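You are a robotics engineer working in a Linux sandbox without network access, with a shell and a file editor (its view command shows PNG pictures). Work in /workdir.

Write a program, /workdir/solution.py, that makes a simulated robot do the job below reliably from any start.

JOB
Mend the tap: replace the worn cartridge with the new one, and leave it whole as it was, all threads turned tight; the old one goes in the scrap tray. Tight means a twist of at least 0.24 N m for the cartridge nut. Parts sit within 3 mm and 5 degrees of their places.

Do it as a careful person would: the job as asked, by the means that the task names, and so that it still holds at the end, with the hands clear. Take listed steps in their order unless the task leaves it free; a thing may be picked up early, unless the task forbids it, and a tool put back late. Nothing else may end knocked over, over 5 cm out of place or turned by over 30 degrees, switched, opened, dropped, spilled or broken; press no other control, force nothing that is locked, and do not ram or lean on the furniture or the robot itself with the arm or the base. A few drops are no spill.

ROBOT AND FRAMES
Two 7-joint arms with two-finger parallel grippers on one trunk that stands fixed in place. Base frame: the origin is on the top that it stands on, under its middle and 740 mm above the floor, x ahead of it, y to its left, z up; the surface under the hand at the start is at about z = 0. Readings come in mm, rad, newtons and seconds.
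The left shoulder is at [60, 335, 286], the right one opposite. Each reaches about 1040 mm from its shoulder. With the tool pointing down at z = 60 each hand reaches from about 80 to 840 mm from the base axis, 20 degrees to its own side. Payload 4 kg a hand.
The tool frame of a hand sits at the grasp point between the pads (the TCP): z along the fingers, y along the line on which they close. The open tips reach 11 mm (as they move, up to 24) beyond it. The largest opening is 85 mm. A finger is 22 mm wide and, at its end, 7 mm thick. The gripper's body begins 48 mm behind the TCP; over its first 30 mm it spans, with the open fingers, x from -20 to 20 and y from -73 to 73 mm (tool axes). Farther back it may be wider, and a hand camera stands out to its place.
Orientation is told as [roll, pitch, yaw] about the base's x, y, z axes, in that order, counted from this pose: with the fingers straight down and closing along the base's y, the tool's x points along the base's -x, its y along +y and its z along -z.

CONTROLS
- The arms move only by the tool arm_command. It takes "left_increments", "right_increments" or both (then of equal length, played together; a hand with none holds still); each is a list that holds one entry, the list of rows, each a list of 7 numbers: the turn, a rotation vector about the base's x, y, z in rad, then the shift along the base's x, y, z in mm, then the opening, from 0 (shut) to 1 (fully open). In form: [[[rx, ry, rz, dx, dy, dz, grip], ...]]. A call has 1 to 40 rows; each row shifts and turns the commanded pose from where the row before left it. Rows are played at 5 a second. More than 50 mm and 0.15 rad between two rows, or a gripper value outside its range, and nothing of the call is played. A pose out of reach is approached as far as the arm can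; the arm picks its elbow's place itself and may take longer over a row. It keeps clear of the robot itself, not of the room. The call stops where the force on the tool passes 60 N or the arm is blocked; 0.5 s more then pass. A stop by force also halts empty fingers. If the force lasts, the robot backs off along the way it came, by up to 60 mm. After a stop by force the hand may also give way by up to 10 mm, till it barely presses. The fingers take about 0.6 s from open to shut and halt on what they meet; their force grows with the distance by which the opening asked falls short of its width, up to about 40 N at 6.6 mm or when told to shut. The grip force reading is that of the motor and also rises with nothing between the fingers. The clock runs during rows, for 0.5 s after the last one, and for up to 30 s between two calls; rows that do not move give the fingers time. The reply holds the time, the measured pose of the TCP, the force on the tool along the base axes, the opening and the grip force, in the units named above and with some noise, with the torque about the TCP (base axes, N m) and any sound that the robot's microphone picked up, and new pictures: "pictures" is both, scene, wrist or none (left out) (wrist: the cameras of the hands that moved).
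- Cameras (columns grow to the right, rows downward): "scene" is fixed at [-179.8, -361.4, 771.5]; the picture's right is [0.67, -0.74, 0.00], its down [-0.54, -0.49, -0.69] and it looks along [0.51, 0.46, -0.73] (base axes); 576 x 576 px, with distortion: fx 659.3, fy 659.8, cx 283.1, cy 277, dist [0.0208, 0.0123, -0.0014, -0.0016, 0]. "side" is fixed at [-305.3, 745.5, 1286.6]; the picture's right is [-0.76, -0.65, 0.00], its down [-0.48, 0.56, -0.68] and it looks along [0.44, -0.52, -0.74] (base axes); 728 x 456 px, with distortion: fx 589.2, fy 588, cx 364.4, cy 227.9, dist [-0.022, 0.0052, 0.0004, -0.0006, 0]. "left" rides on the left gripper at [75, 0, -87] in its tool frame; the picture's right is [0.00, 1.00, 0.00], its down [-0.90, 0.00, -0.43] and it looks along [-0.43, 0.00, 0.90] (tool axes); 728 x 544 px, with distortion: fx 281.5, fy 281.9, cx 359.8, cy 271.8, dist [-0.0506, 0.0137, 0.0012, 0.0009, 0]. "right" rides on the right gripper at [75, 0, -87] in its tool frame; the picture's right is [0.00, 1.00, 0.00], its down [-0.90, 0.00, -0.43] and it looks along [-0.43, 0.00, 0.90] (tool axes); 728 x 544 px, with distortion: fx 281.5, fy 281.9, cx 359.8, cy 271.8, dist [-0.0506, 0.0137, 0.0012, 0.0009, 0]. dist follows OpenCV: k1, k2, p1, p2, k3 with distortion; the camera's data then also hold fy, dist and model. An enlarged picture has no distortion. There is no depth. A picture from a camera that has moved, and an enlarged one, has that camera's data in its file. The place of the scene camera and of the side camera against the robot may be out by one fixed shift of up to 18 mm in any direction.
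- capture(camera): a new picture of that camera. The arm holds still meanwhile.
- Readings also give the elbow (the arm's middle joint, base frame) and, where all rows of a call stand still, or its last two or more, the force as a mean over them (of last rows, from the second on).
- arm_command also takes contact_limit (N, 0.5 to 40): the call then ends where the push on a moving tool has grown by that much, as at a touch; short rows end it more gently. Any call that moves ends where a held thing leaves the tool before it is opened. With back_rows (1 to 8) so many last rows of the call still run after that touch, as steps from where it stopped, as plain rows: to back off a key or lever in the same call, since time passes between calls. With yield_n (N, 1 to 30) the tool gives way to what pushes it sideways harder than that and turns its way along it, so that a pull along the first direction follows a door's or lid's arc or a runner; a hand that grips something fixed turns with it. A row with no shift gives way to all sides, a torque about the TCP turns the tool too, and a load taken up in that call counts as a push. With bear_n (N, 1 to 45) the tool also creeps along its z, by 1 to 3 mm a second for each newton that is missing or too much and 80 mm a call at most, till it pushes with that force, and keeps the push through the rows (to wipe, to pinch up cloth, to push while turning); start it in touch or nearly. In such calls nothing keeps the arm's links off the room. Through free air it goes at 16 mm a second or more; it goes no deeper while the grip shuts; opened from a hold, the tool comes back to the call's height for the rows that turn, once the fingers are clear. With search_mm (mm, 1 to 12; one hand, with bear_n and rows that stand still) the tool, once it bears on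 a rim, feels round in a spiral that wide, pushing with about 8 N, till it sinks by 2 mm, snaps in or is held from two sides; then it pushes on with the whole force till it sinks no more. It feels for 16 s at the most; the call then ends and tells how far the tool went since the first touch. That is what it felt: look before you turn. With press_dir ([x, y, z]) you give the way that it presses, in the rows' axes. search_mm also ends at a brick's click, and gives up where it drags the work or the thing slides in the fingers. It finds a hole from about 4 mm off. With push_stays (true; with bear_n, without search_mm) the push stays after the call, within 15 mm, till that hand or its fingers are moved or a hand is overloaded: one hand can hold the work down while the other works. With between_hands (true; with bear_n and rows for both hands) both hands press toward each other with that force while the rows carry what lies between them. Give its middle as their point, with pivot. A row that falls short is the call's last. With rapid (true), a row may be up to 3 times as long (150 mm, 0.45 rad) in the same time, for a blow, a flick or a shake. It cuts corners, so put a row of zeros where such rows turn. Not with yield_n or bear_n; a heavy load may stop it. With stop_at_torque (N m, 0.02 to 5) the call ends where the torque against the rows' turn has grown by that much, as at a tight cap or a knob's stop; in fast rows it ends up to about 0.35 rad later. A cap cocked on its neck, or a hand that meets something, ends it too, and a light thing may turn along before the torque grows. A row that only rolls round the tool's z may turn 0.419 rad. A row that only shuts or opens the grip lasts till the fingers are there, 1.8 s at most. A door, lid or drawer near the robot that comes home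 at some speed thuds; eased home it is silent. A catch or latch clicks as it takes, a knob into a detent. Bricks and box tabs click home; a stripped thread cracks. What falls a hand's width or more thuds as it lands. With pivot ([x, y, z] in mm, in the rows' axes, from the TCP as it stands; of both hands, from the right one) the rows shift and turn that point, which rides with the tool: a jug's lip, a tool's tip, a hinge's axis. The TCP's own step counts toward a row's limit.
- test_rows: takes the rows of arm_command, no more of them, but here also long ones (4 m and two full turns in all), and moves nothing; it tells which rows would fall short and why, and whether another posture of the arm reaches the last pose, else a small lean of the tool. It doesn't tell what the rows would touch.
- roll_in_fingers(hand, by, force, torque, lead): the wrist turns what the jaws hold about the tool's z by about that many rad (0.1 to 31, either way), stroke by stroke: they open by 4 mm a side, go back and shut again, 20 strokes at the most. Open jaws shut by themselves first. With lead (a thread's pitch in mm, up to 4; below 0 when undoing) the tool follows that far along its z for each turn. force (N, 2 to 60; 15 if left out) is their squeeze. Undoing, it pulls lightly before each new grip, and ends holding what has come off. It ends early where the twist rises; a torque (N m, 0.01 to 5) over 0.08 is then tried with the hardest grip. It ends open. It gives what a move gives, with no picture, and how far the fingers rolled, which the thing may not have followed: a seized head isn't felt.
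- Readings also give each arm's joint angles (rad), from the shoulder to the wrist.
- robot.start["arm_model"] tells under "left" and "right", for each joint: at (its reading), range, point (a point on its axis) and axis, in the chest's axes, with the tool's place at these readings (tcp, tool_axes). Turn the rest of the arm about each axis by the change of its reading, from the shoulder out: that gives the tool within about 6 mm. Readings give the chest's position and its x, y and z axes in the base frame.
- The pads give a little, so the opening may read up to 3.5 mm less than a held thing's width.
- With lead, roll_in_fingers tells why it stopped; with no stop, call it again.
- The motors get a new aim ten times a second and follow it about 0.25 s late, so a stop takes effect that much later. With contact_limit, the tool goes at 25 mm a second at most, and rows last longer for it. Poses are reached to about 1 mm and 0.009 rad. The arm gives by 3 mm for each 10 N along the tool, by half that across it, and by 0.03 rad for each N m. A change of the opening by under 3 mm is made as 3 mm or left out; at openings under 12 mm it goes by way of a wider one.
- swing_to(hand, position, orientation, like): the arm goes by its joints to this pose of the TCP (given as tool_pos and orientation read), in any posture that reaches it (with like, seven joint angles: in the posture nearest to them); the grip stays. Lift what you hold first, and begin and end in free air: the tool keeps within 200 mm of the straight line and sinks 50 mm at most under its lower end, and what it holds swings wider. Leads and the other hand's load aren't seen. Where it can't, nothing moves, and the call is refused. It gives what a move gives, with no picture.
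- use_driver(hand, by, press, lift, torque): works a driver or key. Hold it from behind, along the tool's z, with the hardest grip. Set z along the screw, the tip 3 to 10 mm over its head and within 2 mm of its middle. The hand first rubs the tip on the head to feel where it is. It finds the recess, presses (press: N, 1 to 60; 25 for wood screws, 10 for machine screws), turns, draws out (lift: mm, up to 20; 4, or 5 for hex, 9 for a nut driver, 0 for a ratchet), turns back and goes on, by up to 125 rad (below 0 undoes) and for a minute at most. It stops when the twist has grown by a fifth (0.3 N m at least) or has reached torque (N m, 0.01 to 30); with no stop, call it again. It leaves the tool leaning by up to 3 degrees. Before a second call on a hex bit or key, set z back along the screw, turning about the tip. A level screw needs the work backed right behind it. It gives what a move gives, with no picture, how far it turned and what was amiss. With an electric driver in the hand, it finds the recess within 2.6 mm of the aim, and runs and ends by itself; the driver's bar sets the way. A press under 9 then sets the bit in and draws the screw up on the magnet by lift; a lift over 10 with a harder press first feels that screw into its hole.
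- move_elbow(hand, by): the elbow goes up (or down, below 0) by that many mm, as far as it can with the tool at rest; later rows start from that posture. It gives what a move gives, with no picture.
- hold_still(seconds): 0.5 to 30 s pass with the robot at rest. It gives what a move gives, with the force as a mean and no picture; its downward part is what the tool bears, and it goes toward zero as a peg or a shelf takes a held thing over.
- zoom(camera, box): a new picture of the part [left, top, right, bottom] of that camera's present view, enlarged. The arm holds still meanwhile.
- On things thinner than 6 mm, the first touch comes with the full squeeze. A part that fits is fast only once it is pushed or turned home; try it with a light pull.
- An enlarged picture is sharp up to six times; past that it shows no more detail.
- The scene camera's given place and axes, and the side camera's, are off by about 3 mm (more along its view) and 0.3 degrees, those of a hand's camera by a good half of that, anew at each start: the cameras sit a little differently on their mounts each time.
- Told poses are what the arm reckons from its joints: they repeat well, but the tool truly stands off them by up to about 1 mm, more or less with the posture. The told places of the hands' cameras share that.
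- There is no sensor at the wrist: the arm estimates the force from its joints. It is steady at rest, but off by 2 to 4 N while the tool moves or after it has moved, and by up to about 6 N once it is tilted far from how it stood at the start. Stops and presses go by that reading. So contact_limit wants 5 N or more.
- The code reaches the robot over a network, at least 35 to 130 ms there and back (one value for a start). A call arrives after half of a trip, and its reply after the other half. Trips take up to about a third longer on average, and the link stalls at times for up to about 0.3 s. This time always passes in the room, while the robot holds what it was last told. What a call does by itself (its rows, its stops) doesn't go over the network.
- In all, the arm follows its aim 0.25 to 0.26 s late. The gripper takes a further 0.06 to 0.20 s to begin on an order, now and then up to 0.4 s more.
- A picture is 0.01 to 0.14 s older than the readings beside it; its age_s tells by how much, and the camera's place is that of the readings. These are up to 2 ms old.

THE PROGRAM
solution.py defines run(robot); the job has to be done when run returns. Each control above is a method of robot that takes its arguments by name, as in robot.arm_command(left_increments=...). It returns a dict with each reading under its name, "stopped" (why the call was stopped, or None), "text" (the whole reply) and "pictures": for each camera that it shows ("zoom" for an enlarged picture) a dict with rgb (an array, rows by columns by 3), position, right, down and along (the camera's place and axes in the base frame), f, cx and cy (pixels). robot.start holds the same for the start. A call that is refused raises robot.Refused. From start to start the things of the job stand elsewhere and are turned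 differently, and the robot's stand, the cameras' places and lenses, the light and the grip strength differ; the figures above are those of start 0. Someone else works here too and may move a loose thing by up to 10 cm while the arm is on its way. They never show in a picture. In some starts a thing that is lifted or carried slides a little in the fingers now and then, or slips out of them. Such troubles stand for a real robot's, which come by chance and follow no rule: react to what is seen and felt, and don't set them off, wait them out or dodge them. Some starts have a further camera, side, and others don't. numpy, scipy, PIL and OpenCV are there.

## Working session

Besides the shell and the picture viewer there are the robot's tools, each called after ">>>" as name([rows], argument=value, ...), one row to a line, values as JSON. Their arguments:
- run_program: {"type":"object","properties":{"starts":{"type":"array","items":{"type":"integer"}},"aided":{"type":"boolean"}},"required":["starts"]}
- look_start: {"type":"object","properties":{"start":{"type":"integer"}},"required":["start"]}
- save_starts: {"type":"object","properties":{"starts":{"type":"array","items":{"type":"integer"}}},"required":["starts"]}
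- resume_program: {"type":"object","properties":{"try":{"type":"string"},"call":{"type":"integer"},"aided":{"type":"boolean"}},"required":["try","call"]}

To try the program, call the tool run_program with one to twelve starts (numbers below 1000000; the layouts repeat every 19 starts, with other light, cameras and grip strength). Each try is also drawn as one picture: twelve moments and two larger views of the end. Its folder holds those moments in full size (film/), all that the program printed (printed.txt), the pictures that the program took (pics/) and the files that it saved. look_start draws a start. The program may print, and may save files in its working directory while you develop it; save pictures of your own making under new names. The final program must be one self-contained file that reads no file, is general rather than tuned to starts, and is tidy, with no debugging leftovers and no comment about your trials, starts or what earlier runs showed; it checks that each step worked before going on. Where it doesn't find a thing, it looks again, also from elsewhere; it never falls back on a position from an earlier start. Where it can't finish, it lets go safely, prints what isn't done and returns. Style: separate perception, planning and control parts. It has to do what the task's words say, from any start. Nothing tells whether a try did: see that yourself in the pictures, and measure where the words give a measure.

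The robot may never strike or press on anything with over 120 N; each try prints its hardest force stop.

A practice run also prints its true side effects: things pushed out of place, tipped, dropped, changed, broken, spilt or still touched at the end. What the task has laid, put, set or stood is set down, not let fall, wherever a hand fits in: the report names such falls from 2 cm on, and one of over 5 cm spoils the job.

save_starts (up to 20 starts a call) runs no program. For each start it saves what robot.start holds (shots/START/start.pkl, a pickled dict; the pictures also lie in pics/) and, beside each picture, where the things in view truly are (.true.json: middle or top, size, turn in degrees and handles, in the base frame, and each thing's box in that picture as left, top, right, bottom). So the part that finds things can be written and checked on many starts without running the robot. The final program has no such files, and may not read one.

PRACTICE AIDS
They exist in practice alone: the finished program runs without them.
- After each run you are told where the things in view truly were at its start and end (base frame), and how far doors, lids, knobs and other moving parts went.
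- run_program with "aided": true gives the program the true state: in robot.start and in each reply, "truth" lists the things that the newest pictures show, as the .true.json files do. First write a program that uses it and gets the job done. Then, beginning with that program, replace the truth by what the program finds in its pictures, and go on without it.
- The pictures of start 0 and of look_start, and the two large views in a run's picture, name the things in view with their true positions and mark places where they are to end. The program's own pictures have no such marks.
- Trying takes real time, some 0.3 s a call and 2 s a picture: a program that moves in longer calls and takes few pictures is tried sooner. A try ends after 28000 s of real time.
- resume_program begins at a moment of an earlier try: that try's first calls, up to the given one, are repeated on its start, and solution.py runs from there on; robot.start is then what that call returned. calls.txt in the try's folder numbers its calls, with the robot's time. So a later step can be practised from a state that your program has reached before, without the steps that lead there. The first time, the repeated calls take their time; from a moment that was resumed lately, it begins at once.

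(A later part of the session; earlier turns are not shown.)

```bash
cd /workdir && sed -n 520,1080p solution.py
```

```text
        if len(live):
            to_own = inverse(T)
            hidden[live] = shape.blocks(carry(to_own, points[live]), carry(to_own, eye - 30 * toward[live]))
    return hidden


def sample(image, pixels):
    """The image's values at these places (an array whose last axis holds u and v)."""
    places = np.asarray(pixels, np.float32).reshape(-1, 2)
    grid = np.resize(places, (len(places) // 256 + 1, 256, 2))  # OpenCV limits a grid's rows and columns
    values = cv2.remap(image, grid[..., 0], grid[..., 1], cv2.INTER_LINEAR, borderMode=cv2.BORDER_REPLICATE)
    return values.reshape(-1, *image.shape[2:])[:len(places)].reshape(np.shape(pixels)[:-1] + image.shape[2:])


def patches(mask, least):
    """The pixel lists of the mask's connected patches, the largest first."""
    count, labels, stats, _ = cv2.connectedComponentsWithStats(mask.astype(np.uint8), connectivity=4)
    areas = stats[:, cv2.CC_STAT_AREA]
    return [np.argwhere(labels == i)[:, ::-1] for i in sorted(range(1, count), key=lambda i: -areas[i])[:60]
            if areas[i] >= least]


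def steepness(view, blur):
    """By what share the colour changes from pixel to pixel."""
    logs = np.log(view.blurred(blur) + 12)
    return np.hypot(cv2.Sobel(logs, -1, 1, 0), cv2.Sobel(logs, -1, 0, 1)).max(-1) / 8


def bare_table(view):
    """A mask of the empty table top: the large, calm stretches of one grey."""
    logs = np.log(view.blurred(1.5) + 12)
    light = logs.mean(-1)
    hue = logs - light[..., None]
    calm = patches(cv2.erode((steepness(view, 1.5) < 0.022).astype(np.uint8), disc(2)), 2500)
    looks = [(p, np.median(light[p[:, 1], p[:, 0]]), np.median(hue[p[:, 1], p[:, 0]], 0)) for p in calm]
    looks = [(p, lit, tone) for p, lit, tone in looks if lit > np.log(55) and np.abs(tone).max() < 0.2]
    mask = np.zeros(light.shape, np.uint8)
    if looks:
        _, table_light, table_tone = looks[0]
        for p, lit, tone in looks:
            if abs(lit - table_light) < 0.25 and np.abs(tone - table_tone).max() < 0.04:
                mask[p[:, 1], p[:, 0]] = 1
        mask &= np.abs(hue - table_tone).max(-1) < 0.09
    return cv2.dilate(cv2.erode(mask, disc(2)), disc(4)) > 0


def ground_heights(view):
    """For each pixel the height of what it shows, where that is the bare table or a board of
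    pale wood lying on it; endless elsewhere."""
    bare, red = bare_table(view), view.blurred(1.5)[..., 0]
    boards = np.zeros(bare.shape, np.uint8)
    if bare.any():
        beside = cv2.dilate(bare.astype(np.uint8), disc(12))
        for u, v in (patch.T for patch in patches((view.tint("wood") > 0.22) & (red > np.median(red[bare])), 1500)):
            boards[v, u] = beside[v, u].mean() > 0.05
    boards = cv2.morphologyEx(boards | bare, cv2.MORPH_CLOSE, disc(10)) & cv2.dilate(boards, disc(20))
    return np.where(bare, 0, np.where(boards, BOARD_HEIGHT, np.inf))


def paper(view):
    """For each pixel, from 1 to -1, whether it shows pale paper or something else; 0 on the own hand."""
    red, bare = view.blurred(1.5)[..., 0], bare_table(view)
    pale = (red > 0.8 * np.median(red[bare] if bare.any() else red)) & (view.tint("wood") < 0.24) & ~bare
    verdict = np.where(cv2.morphologyEx(pale.astype(np.uint8), cv2.MORPH_CLOSE, disc(3)), 1, -1)
    verdict = np.pad((verdict * ~view.silhouette(view.fingers, 3))[1:-1, 1:-1], 1)
    return verdict.astype(np.float32)


def white_balance(picture):
    view = View(picture, pose())
    table = view.rgb[bare_table(view)]
    grey = np.median(table, 0) if len(table) else np.ones(3)
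    return grey.mean() / grey


# ======================================================================================
# Perception: fitting a shape's edges to pictures
# ======================================================================================

# `support` is the share of the shape's visible edges that the pictures bear out.
Fit = namedtuple("Fit", "pose support")
NO_FIT = Fit(None, 0)

# How far a fit may stray from where it began: mm along, then rad about, x, y and z.
FREE = (20, 20, 20, 0.3, 0.3, 0.3)
STANDING = (20, 20, 0.01, 1e-4, 1e-4, 0.3)
PINCHED = (20, 0.15, 20, 0.004, 0.3, 0.3)


def seen_edges(view, shape, T, others, spacing):
    """The shape's edge samples, in its own frame and some pixels apart, that the view shows."""
    step = max(round(4 * spacing / view.scale(carry(T, shape.middle))) / 4, 0.75)
    edges = shape.edges(carry(inverse(T), view.eye), step)
    points = carry(T, edges[:, :3])
    keep = view.shows(view.project(points), 4) & (shape.distance(edges[:, :3]) > -0.3)
    edges, points = edges[keep], points[keep]
    return edges[~view.hidden(points, [(shape, T), *others])]


def edge_pixels(view, edges, T):
    """Where the edge samples lie in the picture, and which way they run there."""
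    points = carry(T, edges[:, :3])
    pixels = view.project(points)
    return pixels, unit(view.project(points + 0.1 * edges[:, 3:] @ T[:3, :3].T) - pixels)


def contrast(a, b):
    return norm(a - b) / (0.5 * norm(a + b) + 60)


def match_edges(view, edges, T, reach):
    """For each edge sample the nearest clear edge within reach mm: place, normal and weight."""
    pixels, along = edge_pixels(view, edges, T)
    across = along[:, ::-1] * (1, -1)
    span = max(reach * view.scale(carry(T, edges[:, :3].mean(0))), 2.5)
    offsets = np.linspace(-span, span, 25)
    blur = max(1.0, span / 7)
    places = pixels[:, None] + across[:, None] * offsets[:, None]

    def change(way):
        return contrast(*(sample(view.blurred(blur), places + s * blur * way[:, None]) for s in (1, -1)))

    sharp = np.maximum(change(across) - 0.7 * change(along), 0)
    inner = sharp[:, 1:-1]
    peaks = (inner >= sharp[:, :-2]) & (inner >= sharp[:, 2:])
    merit = peaks * np.sqrt(np.minimum(inner, 0.3)) * np.exp(-(offsets[1:-1] / span) ** 2)
    rows, best = np.arange(len(sharp)), merit.argmax(1) + 1
    a, b, c = (sharp[rows, best + k] for k in (-1, 0, 1))
    fine = np.clip(0.5 * (a - c) / np.minimum(a - 2 * b + c, -1e-6), -0.5, 0.5)
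    found = pixels + across * (offsets[best] + fine * (offsets[1] - offsets[0]))[:, None]
    return found, across, np.clip((b - 0.012) / 0.05, 0, 1) * (merit.max(1) > 0)


def edge_gaps(shape, T, views, others, reach):
    """Rows of edge point, gap in mm, the gap's slope along x, y and z, weight and mm per pixel."""
    rows = [np.zeros((0, 9))]
    for view in views:
        edges = seen_edges(view, shape, T, others, 6)
        if len(edges):
            found, across, weight = match_edges(view, edges, T, reach)
            points = carry(T, edges[:, :3])
            grain = 1 / view.scale(points.mean(0))
            gaps = [np.sum((view.project(points + d) - found) * across, 1) * grain for d in (0, EX, EY, EZ)]
            rows.append(np.column_stack([points, gaps[0], *(g - gaps[0] for g in gaps[1:]), weight,
                                         np.full(len(points), grain)]))
    return np.split(np.vstack(rows), [3, 4, 7, 8], axis=1)


def refine(shape, start, views, others, leeway, axes, reach):
    """Robust Gauss-Newton on the gaps between the shape's edges and those in the pictures."""
    T = start
    to_leeway = np.kron(np.eye(2), axes.T) / np.array(leeway)[:, None]
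    stiffness = to_leeway.T @ to_leeway
    for reach in np.geomspace(reach, 0.9, 5):
        points, gap, slope, weight, grain = edge_gaps(shape, T, views, others, reach)
        pivot = carry(T, shape.pivot)
        jacobian = np.hstack([slope, np.cross(points - pivot, slope)])
        strayed = np.r_[pivot - carry(start, shape.pivot), rotation_between(start, T)][:, None]
        step = np.zeros((6, 1))
        for _ in range(4):
            trust = weight / (1 + ((gap + jacobian @ step) / np.maximum(0.3 * reach, grain)) ** 2)
            step = -np.linalg.solve(jacobian.T @ (trust * jacobian) + stiffness,
                                    jacobian.T @ (trust * gap) + stiffness @ strayed)
        T = nudged(T, pivot, step[:3, 0], step[3:, 0])
    _, gap, _, weight, grain = edge_gaps(shape, T, views, others, 1.2)
    borne = weight * np.exp(-(gap / np.maximum(0.45, 1.2 * grain)) ** 2)
    return Fit(T, borne.sum() / (len(borne) + 15))


def edge_maps(view, shrink):
    """The shrunk picture's edge strength for eight directions of an edge, less the clutter."""
    small = cv2.resize(view.rgb, None, fx=shrink, fy=shrink, interpolation=cv2.INTER_AREA)
    small = cv2.GaussianBlur(small, (0, 0), 0.8)
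    gx, gy = cv2.Sobel(small, -1, 1, 0) / 4, cv2.Sobel(small, -1, 0, 1) / 4
    across = [norm(gy * np.cos(a) - gx * np.sin(a)) / (norm(small) + 60) for a in np.arange(8) * np.pi / 8]
    maps = [np.clip((across[k] - 0.7 * across[k - 4] - 0.01) / 0.1, 0, 1) for k in range(8)]
    maps = np.array([cv2.GaussianBlur(cv2.dilate(m, disc(1)), (0, 0), 0.7) for m in maps])
    return maps - cv2.GaussianBlur(maps.mean(0), (0, 0), 5)


def best_starts(shape, starts, shifts, views, grain):
    """Tries each start at each of the shifts, `grain` mm apart; gives the poses, best first."""
    middle = carry(starts[0], shape.middle)
    shrinks = [min(1.0, 2.2 / (grain * view.scale(middle))) for view in views]
    maps = [edge_maps(view, shrink) for view, shrink in zip(views, shrinks)]
    ranked = []
    for T in starts:
        total, count = np.zeros(len(shifts)), 10
        middle = carry(T, shape.middle)
        for view, shrink, strength in zip(views, shrinks, maps):
            pixels, along = edge_pixels(view, seen_edges(view, shape, T, [], 3.5 / shrink), T)
            bins = np.round(np.arctan2(along[:, 1], along[:, 0]) * 8 / np.pi).astype(int) % 8
            moves = view.project(middle + shifts) - view.project(middle)
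            growth = view.scale(middle + shifts) / view.scale(middle)
            centre = view.project(middle)
            places = (centre + (pixels - centre) * growth[:, None, None] + moves[:, None] + 0.5) * shrink
            u, v = (np.clip(places[..., k].astype(int), 0, strength.shape[2 - k] - 1) for k in (0, 1))
            total += strength[bins, v, u].sum(1)
            count += len(pixels)
        ranked.append((total.max() / count, shifted(T, shifts[total.argmax()])))
    return [T for _, T in sorted(ranked, key=lambda r: -r[0])]


def spun_to_dots(part, T, views, others):
    """The pose turned about its own axis so that its dots lie on the red and the blue one."""
    spins = [T @ upright((0, 0, 0), a) for a in np.radians(np.arange(0, 360, 4))]
    dots = np.array([carry(S, part.dots) for S in spins])
    score = np.zeros(len(spins))
    for view in views:
        for k, colour in enumerate(("red", "blue")):
            size = 1.2 * view.scale(dots[0, k])
            tint = cv2.GaussianBlur(np.clip(view.tint(colour), 0, 1), (0, 0), max(size, 0.5))
            score += sample(tint, view.project(dots[:, k])) * ~view.hidden(dots[:, k], [(part, T), *others])
    return spins[score.argmax()] if score.max() > 0.15 else T


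def locate(shape, starts, shifts, views, others, leeway, grain=1.5, axes=np.eye(3), tries=3):
    """The best fit of the shape from among the starts and their shifts."""
    starts = best_starts(shape, starts, shifts, views, grain)[:tries]
    best = max((refine(shape, T, views, others, leeway, axes, 1.5 * grain) for T in starts),
               key=lambda fit: fit.support)
    if shape in (NEW, WORN):
        return refine(shape, spun_to_dots(shape, best.pose, views, others), views, others, leeway, axes, 1.5)
    return best


def better(unmoved, moved):
    return moved if moved.support > unmoved.support + 0.02 else unmoved


def spins_of(part, step):
    """Enough turns about its axis to cover all looks of the part."""
    return np.arange(0, part.period - 1e-6, step) if part.period else np.zeros(1)


def locate_standing(part, T, views, others, reach=9):
    """Fits a part that stands upright near pose T, at any turn."""
    starts = [T @ upright((0, 0, 0), a) for a in spins_of(part, 0.2 if part is not LEVER else 0.09)]
    shifts = lattice(ticks_within(reach, 1.5), ticks_within(reach, 1.5), [0])
    return better(refine(part, T, views, others, STANDING, np.eye(3), 1.5),
                  locate(part, starts, shifts, views, others, STANDING))


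def locate_near(part, T, views, others):
    """Fits a part that lies about at pose T, however it may lean."""
    return better(refine(part, T, views, others, FREE, np.eye(3), 1.5),
                  locate(part, [T], lattice(*[ticks_within(4.5, 1.5)] * 3), views, others, FREE))


def locate_held(part, T, view):
    """Fits a part between the pads, where it may have slid and swung from pose T."""
    axes = view.hand[:3, :3]
    pinch = carry(view.hand, (0, 0, tip_reach(view.opening) - 7))
    spins = np.radians({LEVER: [0, -6, 6], NUT: [0, -15, 15, 30]}.get(part, [0]))
    starts = [nudged(T @ upright((0, 0, 0), spin), pinch, 0, axes[:, 1] * swing)
              for swing in np.radians([0, -5, 5, -10, 10, -16, 16, -23, 23, -30, 30]) for spin in spins]
    shifts = lattice(ticks_within(9, 1.5), [0], ticks_within(9, 1.5)) @ axes.T
    T, support = better(refine(part, T, [view], [], PINCHED, axes, 1.5),
                        locate(part, starts, shifts, [view], [], PINCHED, axes=axes))
    if view.opening < STEM + 2:  # the pads lie flat on the square stem, and may hide the dots
        T = T @ upright((0, 0, 0), wrap(yaw_of(inverse(T) @ view.hand), np.pi / 2))
    return Fit(T, support)


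def attitudes(part):
    """Batches of the ways in which a part may be turned, the likelier first, with how far to look for each."""
    def every_way(tilt, spin, count):
        return [turn(EZ, way) @ turn(EY, tilt) @ turn(EZ, spin) for way in np.arange(count) * 2 * np.pi / count]

    if part is LEVER:  # its long handle needs fine turns, and may be what has caught the eye
        yield [axes for tilt, spin in LEVER_RESTS for axes in every_way(tilt, spin, 90)], 45
    for tilts in ((0, 13), (28, 46, 68, 90), (112, 135, 160, 180)):
        yield [axes for tilt in np.radians(tilts) for spin in spins_of(part, 0.3 if part is LEVER else 0.5)
               for axes in every_way(tilt, spin, max(1, round(20 * np.sin(tilt))))], 24


def locate_anyhow(part, spot, levels, views, others):
    """Fits a part that lies in any way near the spot, its lowest point on one of the levels."""
    best, level = NO_FIT, np.mean(levels)
    for turns, reach in attitudes(part):
        starts = [pose(np.r_[spot[:2] - (axes @ part.pivot)[:2], level - (part.skin @ axes[2]).min()], axes)
                  for axes in turns]
        shifts = lattice(ticks_within(reach, 3), ticks_within(reach, 3), np.subtract(levels, level))
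        fit = locate(part, starts, shifts, views, others, FREE, grain=3, tries=5)
        if part is LEVER:
            starts = [fit.pose @ upright((0, 0, 0), spin) for spin in spins_of(part, 0.05)]
            fit = better(fit, locate(part, starts, lattice(*[ticks_within(2, 2)] * 3), views, others, FREE, grain=2))
        best = better(best, fit) if best.support else fit
        if best.support > 0.55:
            break
    return best


# ======================================================================================
# Perception: finding things, and the lie of the table
# ======================================================================================

def dot_centres(view, colour, z):
    """The pixel places of small round dots of that colour, taken to lie at height z."""
    tint = view.tint(colour)
    centres = []
    for patch in patches(tint > 0.16, 3):
        values = tint[patch[:, 1], patch[:, 0]]
        weights = np.clip(values / np.percentile(values, 90) - 0.3, 0, 0.4)
        centre = np.average(patch, 0, weights)
        radius = np.sqrt(weights.sum() / 0.4 / np.pi) / view.scale(view.on_level(centre, z)[0])
        if 1.5 < radius < 5:
            centres.append(centre)
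    return centres


def dot_pairs(view):
    """The red and blue dots that could be those of the seated lever: pixels and lever pose."""
    pairs = []
    for pixels in itertools.product(*(dot_centres(view, colour, LEVER_DOTS_Z) for colour in ("red", "blue"))):
        red, blue = view.on_level(pixels, LEVER_DOTS_Z)
        if abs(norm(red - blue) - DOT_SPACING) < 2.5:
            yaw = np.arctan2(blue[0] - red[0], red[1] - blue[1])
            pairs.append((np.array(pixels), upright(np.r_[(red + blue)[:2] / 2, LEVER.seat], yaw)))
    return pairs


def find_tap(views):
    """The tap's frame: a pair of dots with the slab under it. None if there is none."""
    shifts = lattice(ticks_within(12, 3), ticks_within(12, 3), [0])
    fits = []
    for view in views:
        for _, lever in dot_pairs(view):
            tap = raised(lever, -LEVER.seat)
            starts = [tap @ upright((0, 0, 0), a) for a in ticks_within(0.25, 0.025)]
            fits.append(locate(SLAB, starts, shifts, views, [(BODY, tap), (LEVER, lever)], STANDING, 3))
    best = max(fits, key=lambda fit: fit.support, default=None)
    return best.pose if best and best.support > 0.3 else None


def find_spout(tap, views):
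    starts = [tap @ upright((0, 0, 0), a) for a in np.radians(np.arange(0, 360, 2))]
    return best_starts(SPOUT, starts, np.zeros((1, 3)), views, 4)[0]


def find_box(shape, colour, views, others):
    """The pose of a box-like thing of that colour on the table, or None."""
    size, fits = np.sort(shape.size[:2]), []
    for view in views:
        for patch in patches(cv2.morphologyEx((view.tint(colour) > 0.16).astype(np.uint8),
                                              cv2.MORPH_OPEN, disc(2)), 500):
            ground = view.on_level(patch[::5], 0.7 * shape.size[2])[:, :2].astype(np.float32)
            middle, sides, angle = cv2.minAreaRect(ground)
            if np.all(np.abs(np.sort(sides) - size) < 22):
                crosswise = (sides[0] > sides[1]) != (shape.size[0] > shape.size[1])
                start = upright((*middle, 0), np.radians(angle + 90 * crosswise))
                if all(apart(start, fit.pose)[0] > 25 for fit in fits):
                    starts = [start @ upright((0, 0, 0), a) for a in ticks_within(0.12, 0.04)]
                    shifts = lattice(ticks_within(12, 3), ticks_within(12, 3), [0])
                    fits.append(locate(shape, starts, shifts, views, others, STANDING, 3, tries=1))
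    best = max(fits, key=lambda fit: fit.support, default=None)
    return best.pose if best and best.support > 0.2 else None


def find_leaflet(tap, views, others):
    """The pose of the leaflet that stands near the tap, or None."""
    face = carry(LEAFLET_FACE.frame, lattice(np.linspace(-190, 190, 5), [0], [20, 120, 270]))
    rim = np.vstack([carry(LEAFLET_FACE.frame, lattice([-235, 235], [0], [20, 70, 120])),
                     lattice(np.linspace(-190, 190, 5), [-25], [0])])
    points, signs = np.vstack([face, rim]), np.r_[np.ones(len(face)), -np.ones(len(rim))]
    papers = [paper(view) for view in views]
    places = tap[:3, 3] + lattice(ticks_within(440, 20), ticks_within(440, 20), [0])
    ranked = []
    for axes in (turn(EZ, yaw) for yaw in np.arange(0, 2 * np.pi, 0.1)):
        facing = places[(places - tap[:3, 3]) @ axes[:, 1] > 60]
        score = sum(sample(image, view.project(facing[:, None] + points @ axes.T)) @ signs
                    for view, image in zip(views, papers))
        ranked.append((score.max(), pose(facing[score.argmax()], axes)))
    rough = max(ranked, key=lambda r: r[0])[1]
    starts = [rough @ upright((0, 0, 0), a) for a in ticks_within(0.16, 0.02)]
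    shifts = lattice(ticks_within(32, 4), ticks_within(32, 4), [0])
    fit = locate(Shape([LEAFLET_FACE]), starts, shifts, views, others, STANDING, 4)
    return fit.pose if fit.support > 0.45 else None


def gather(sightings, radius):
    """Merges (point, weight) sightings into spots, the best attested first."""
    spots = []
    while sightings:
        points, weights = (np.array(column) for column in zip(*sightings))
        near = norm(points[:, None, :2] - points[None, :, :2]) < radius
        group = near[(near @ weights).argmax()]
        spots.append(np.average(points[group], 0, weights[group]))
        sightings = [s for s, taken in zip(sightings, group) if not taken]
    return spots


def blue_spots(views):
    """Places on the table that show the blue of the new cartridge's body."""
    sightings = []
    for view in views:
        for patch in patches(view.tint("blue") > 0.25, 12):
            point = view.on_level(patch.mean(0), 22)[0]
            area = len(patch) / view.scale(point) ** 2
            if 100 < area < 2500 and norm(point - view.eye) < 1000:
                sightings.append((point, min(area, 600)))
    return gather(sightings, 30)


def new_edges(before, now):
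    """From 0 to 1, how plainly each pixel shows an edge that an earlier picture from the same
    place did not. A shadow's edge is too soft to count for much."""
    grid = lattice(np.arange(now.height), np.arange(now.width))[:, ::-1]
    earlier = sample(steepness(before, 0.7), before.project(now.on_level(grid, 10)).reshape(now.height, -1, 2))
    return np.clip((steepness(now, 0.7) - 1.3 * cv2.dilate(earlier, disc(2)) - 0.04) / 0.08, 0, 1)


def changed_spots(pairs, known, places, least):
    """Those of the places where pairs of (earlier, later) views show something new, the plainest first."""
    votes, views = np.zeros(len(places)), np.zeros(len(places))
    for before, now in pairs:
        clear = (~now.silhouette([*known, *now.fingers], 5)).astype(np.float32)
        pixels = now.project(places)
        seen = now.shows(pixels) * sample(cv2.GaussianBlur(clear, (0, 0), 4), pixels)
        votes += seen * sample(cv2.GaussianBlur(new_edges(before, now) * clear, (0, 0), 8), pixels) ** 0.7
        views += seen
    votes /= views + 1.5
    spots = []
    while votes.max() > least and len(spots) < 3:
        spots.append(places[votes.argmax()])
        votes[norm(places - spots[-1]) < 45] = 0
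    return spots


def has_its_colour(part, T, views):
    """Whether the part at pose T shows what tells it from others: the nut is of brass, and of
    the two cartridges the new one has a blue body."""
    def share(colour, least, rings):
        points = carry(T, np.vstack([circle_edge(r, z, 4)[:, :3] for r, z in rings]))
        tints = [sample(view.tint(colour), view.project(points))[~view.hidden(points, [(part, T)])] for view in views]
        return np.mean(np.concatenate(tints) > least)

    if part is NUT:
        return share("wood", 0.35, [(15, 0), (17.4, 3), (15, 16.3)]) > 0.5
    if part in (NEW, WORN) and T[2, 3] < 80:
        return (share("blue", 0.2, [(17.4, 12), (17.4, 26), (14.5, 35.7)]) > 0.4) == (part is NEW)
    return True


class TableMap:
    """For each cell of the table, the height above which it is known to be free. Wherever a
    picture shows the ground, the line of sight to it is free; two pictures have to agree."""

    CELL, LOW, COUNT, UNKNOWN = 10.0, np.array([-300.0, -900.0]), (135, 180), 900.0

    def __init__(self):
        self.cells = self.LOW + self.CELL * (lattice(*map(np.arange, self.COUNT)) + 0.5)
        self.lowest = np.full((2, len(self.cells)), self.UNKNOWN)
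        self.modelled = np.zeros(len(self.cells), bool)
        self.update()

    def add(self, view):
        ground = ground_heights(view)
        heights = np.full(len(self.cells), self.UNKNOWN)
        for z in np.arange(min(400, view.eye[2] - 60) // 20, -1, -1) * 20:
            pixels = view.project(np.c_[self.cells, np.full(len(self.cells), z)])
            shown = np.flatnonzero(view.shows(pixels))
            u, v = pixels[shown].round().astype(int).T
            heights[shown[ground[v, u] <= z]] = z
        self.lowest = np.sort(np.vstack([self.lowest, heights]), 0)[:2]
        self.update()

    def leave_out(self, shape, T):
        """Leaves the ground of a thing, and its shadow, to the thing's own model."""
        outline = cv2.convexHull(carry(T, shape.skin)[:, :2].astype(np.float32))
        near = np.flatnonzero(norm(self.cells - carry(T, shape.middle)[:2]) < shape.radius + 32)
        self.modelled[near] |= [cv2.pointPolygonTest(outline, tuple(map(float, self.cells[i])), True) > -32
                                for i in near]
        self.update()

    def update(self):
        heights = np.where(self.modelled, 0, self.lowest[1]).astype(np.float32).reshape(self.COUNT)
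        self.ceiling = cv2.dilate(cv2.medianBlur(heights, 3), disc(1))
        self.room = self.CELL * cv2.distanceTransform((self.ceiling == 0).astype(np.uint8), cv2.DIST_L2, 5)

    def index(self, points):
        cell = ((np.asarray(points)[..., :2] - self.LOW) / self.CELL).astype(int)
        return tuple(np.clip(cell[..., k], 0, self.COUNT[k] - 1) for k in (0, 1))

    def height(self, points):
        return self.ceiling[self.index(points)]

    def free_radius(self, points):
        return self.room[self.index(points)]


def calibrate(sightings):
    """From the lever's dots as seen from several places, as (view, pixels): the camera's slant
    on its mount, the point midway between the dots, and the misfit in mm. All views have to put
    the dots in one place, and their known spacing tells how far away they are."""
    def slant_of(x):
        return pose(x[:3], turn(x[3:6], 1))

    def dots_seen(x):
        for view, _ in sightings:
            view.place(view.told @ slant_of(x))
        return np.array([view.on_level(pixels, LEVER_DOTS_Z)[:, :2].ravel() for view, pixels in sightings])

    def misfits(x):
        dots = dots_seen(x)
        spacings = norm(dots[:, :2] - dots[:, 2:])
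        return np.r_[(dots - x[6:]).ravel() / 0.15, (spacings - DOT_SPACING) / 0.03, x[:3] / 2, x[3:6] / 0.004]

    x = least_squares(misfits, np.r_[np.zeros(6), dots_seen(np.zeros(6))[0]], loss="soft_l1").x
    return slant_of(x), (x[6:8] + x[8:]) / 2, np.sqrt(np.mean((dots_seen(x) - x[6:]) ** 2))


# ======================================================================================
# Planning: what the arm reaches, what is in the way, and how to take hold of a part
# ======================================================================================

STAND_OFF = 60
JAW_GAP = 16
LEANS = 0.3, 0.75, 0.9, 1.03, 1.11, 1.19, 1.27, 1.35   # rad that the hand may lean to let go of a tipped part
PITCHES = np.radians([*range(-165, 181, 15), -129, -113, 113, 129])
DRAG_OPENING = 14
TOPPLE = 40   # mm that the fingertips draw a part to tip it over
DETOURS = [(turned, outward) for outward in (0, -80, 80, -160) for turned in (0.5, 0, 1)]

# A grasp is the hand's pose in the part's frame, with the mm that the hand keeps in reserve
# and the `gap` by which the jaws open wider; a load is a part with its pose in the hand.
Grasp = namedtuple("Grasp", "pose width reserve pitch cost gap", defaults=(0, 0, JAW_GAP))
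Load = namedtuple("Load", "part pose")

# A target is an upright pose for a part. Where it may also be let go of tipped, to topple
# by itself, `tipping` gives the cost of that from the angle.
Target = namedtuple("Target", "pose cost tipping", defaults=(0, None))


def righting_cost(tip):
    """A part that is tipped by more than about a rad no longer falls on its foot."""
    return 8 * tip + 50 * max(0, tip - 0.88)


def laying_cost(tip):
    return 0.3 * tip


def leaning_cost(lean):
    return np.inf if lean > LEANS[-1] + 0.03 else 1.5 * lean + 3 * max(0, lean - 1.05)


def line(a, b, step=15.0):
    """Poses on the straight way from a to b, without a."""
    distance, angle = apart(a, b)
    count = max(1, int(np.ceil(max(distance / step, angle / 0.12))))
    shift, rotation = b[:3, 3] - a[:3, 3], rotation_between(a, b)
    return [nudged(a, a[:3, 3], shift * k / count, rotation * k / count) for k in range(1, count + 1)]


def outline(path):
    """At most 40 of the poses: the sharpest corners, and others evenly spaced from first to last."""
    bends = norm(np.diff([T[:3, 3] for T in path], 2, axis=0))
    kept = {*(1 + np.argsort(-bends)[:6]), *np.linspace(0, len(path) - 1, 34).round().astype(int)}
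    return [path[i] for i in sorted(kept)]
```

```bash
cd /workdir && ls -t dev | head -60; grep -l "moment" dev/*.py; ls runs | tail -30
```

```text
final_067.py
sol.py
mc2.py
x146.py
e3.py
e2.py
o.png
e1.py
lt2.py
lt.py
cal4.py
cal3.py
cal.pkl
cal2.py
cal.py
final_055.py
src_055
src_052
skew.py
src_049
tail.py
mc.py
res.sh
src_040
mcd.py
src_033
slides.py
none.py
troubles.py
src_031
srch.py
state.py
replay.py
src_028
show.sh
sub.py
truth.py
meas.py
tools.py
lib0.py
dev/lib0.py
062_start134
062_start135
062_start136
062_start137
062_start138
062_start139
063_start140
063_start141
063_start142
063_start143
063_start144
063_start145
063_start146
064_start146
065_start146
066_start146
067_start147
067_start148
067_start149
067_start150
067_start151
067_start152
067_start153
068_start154
068_start155
068_start156
068_start157
068_start158
068_start159
068_start160
```

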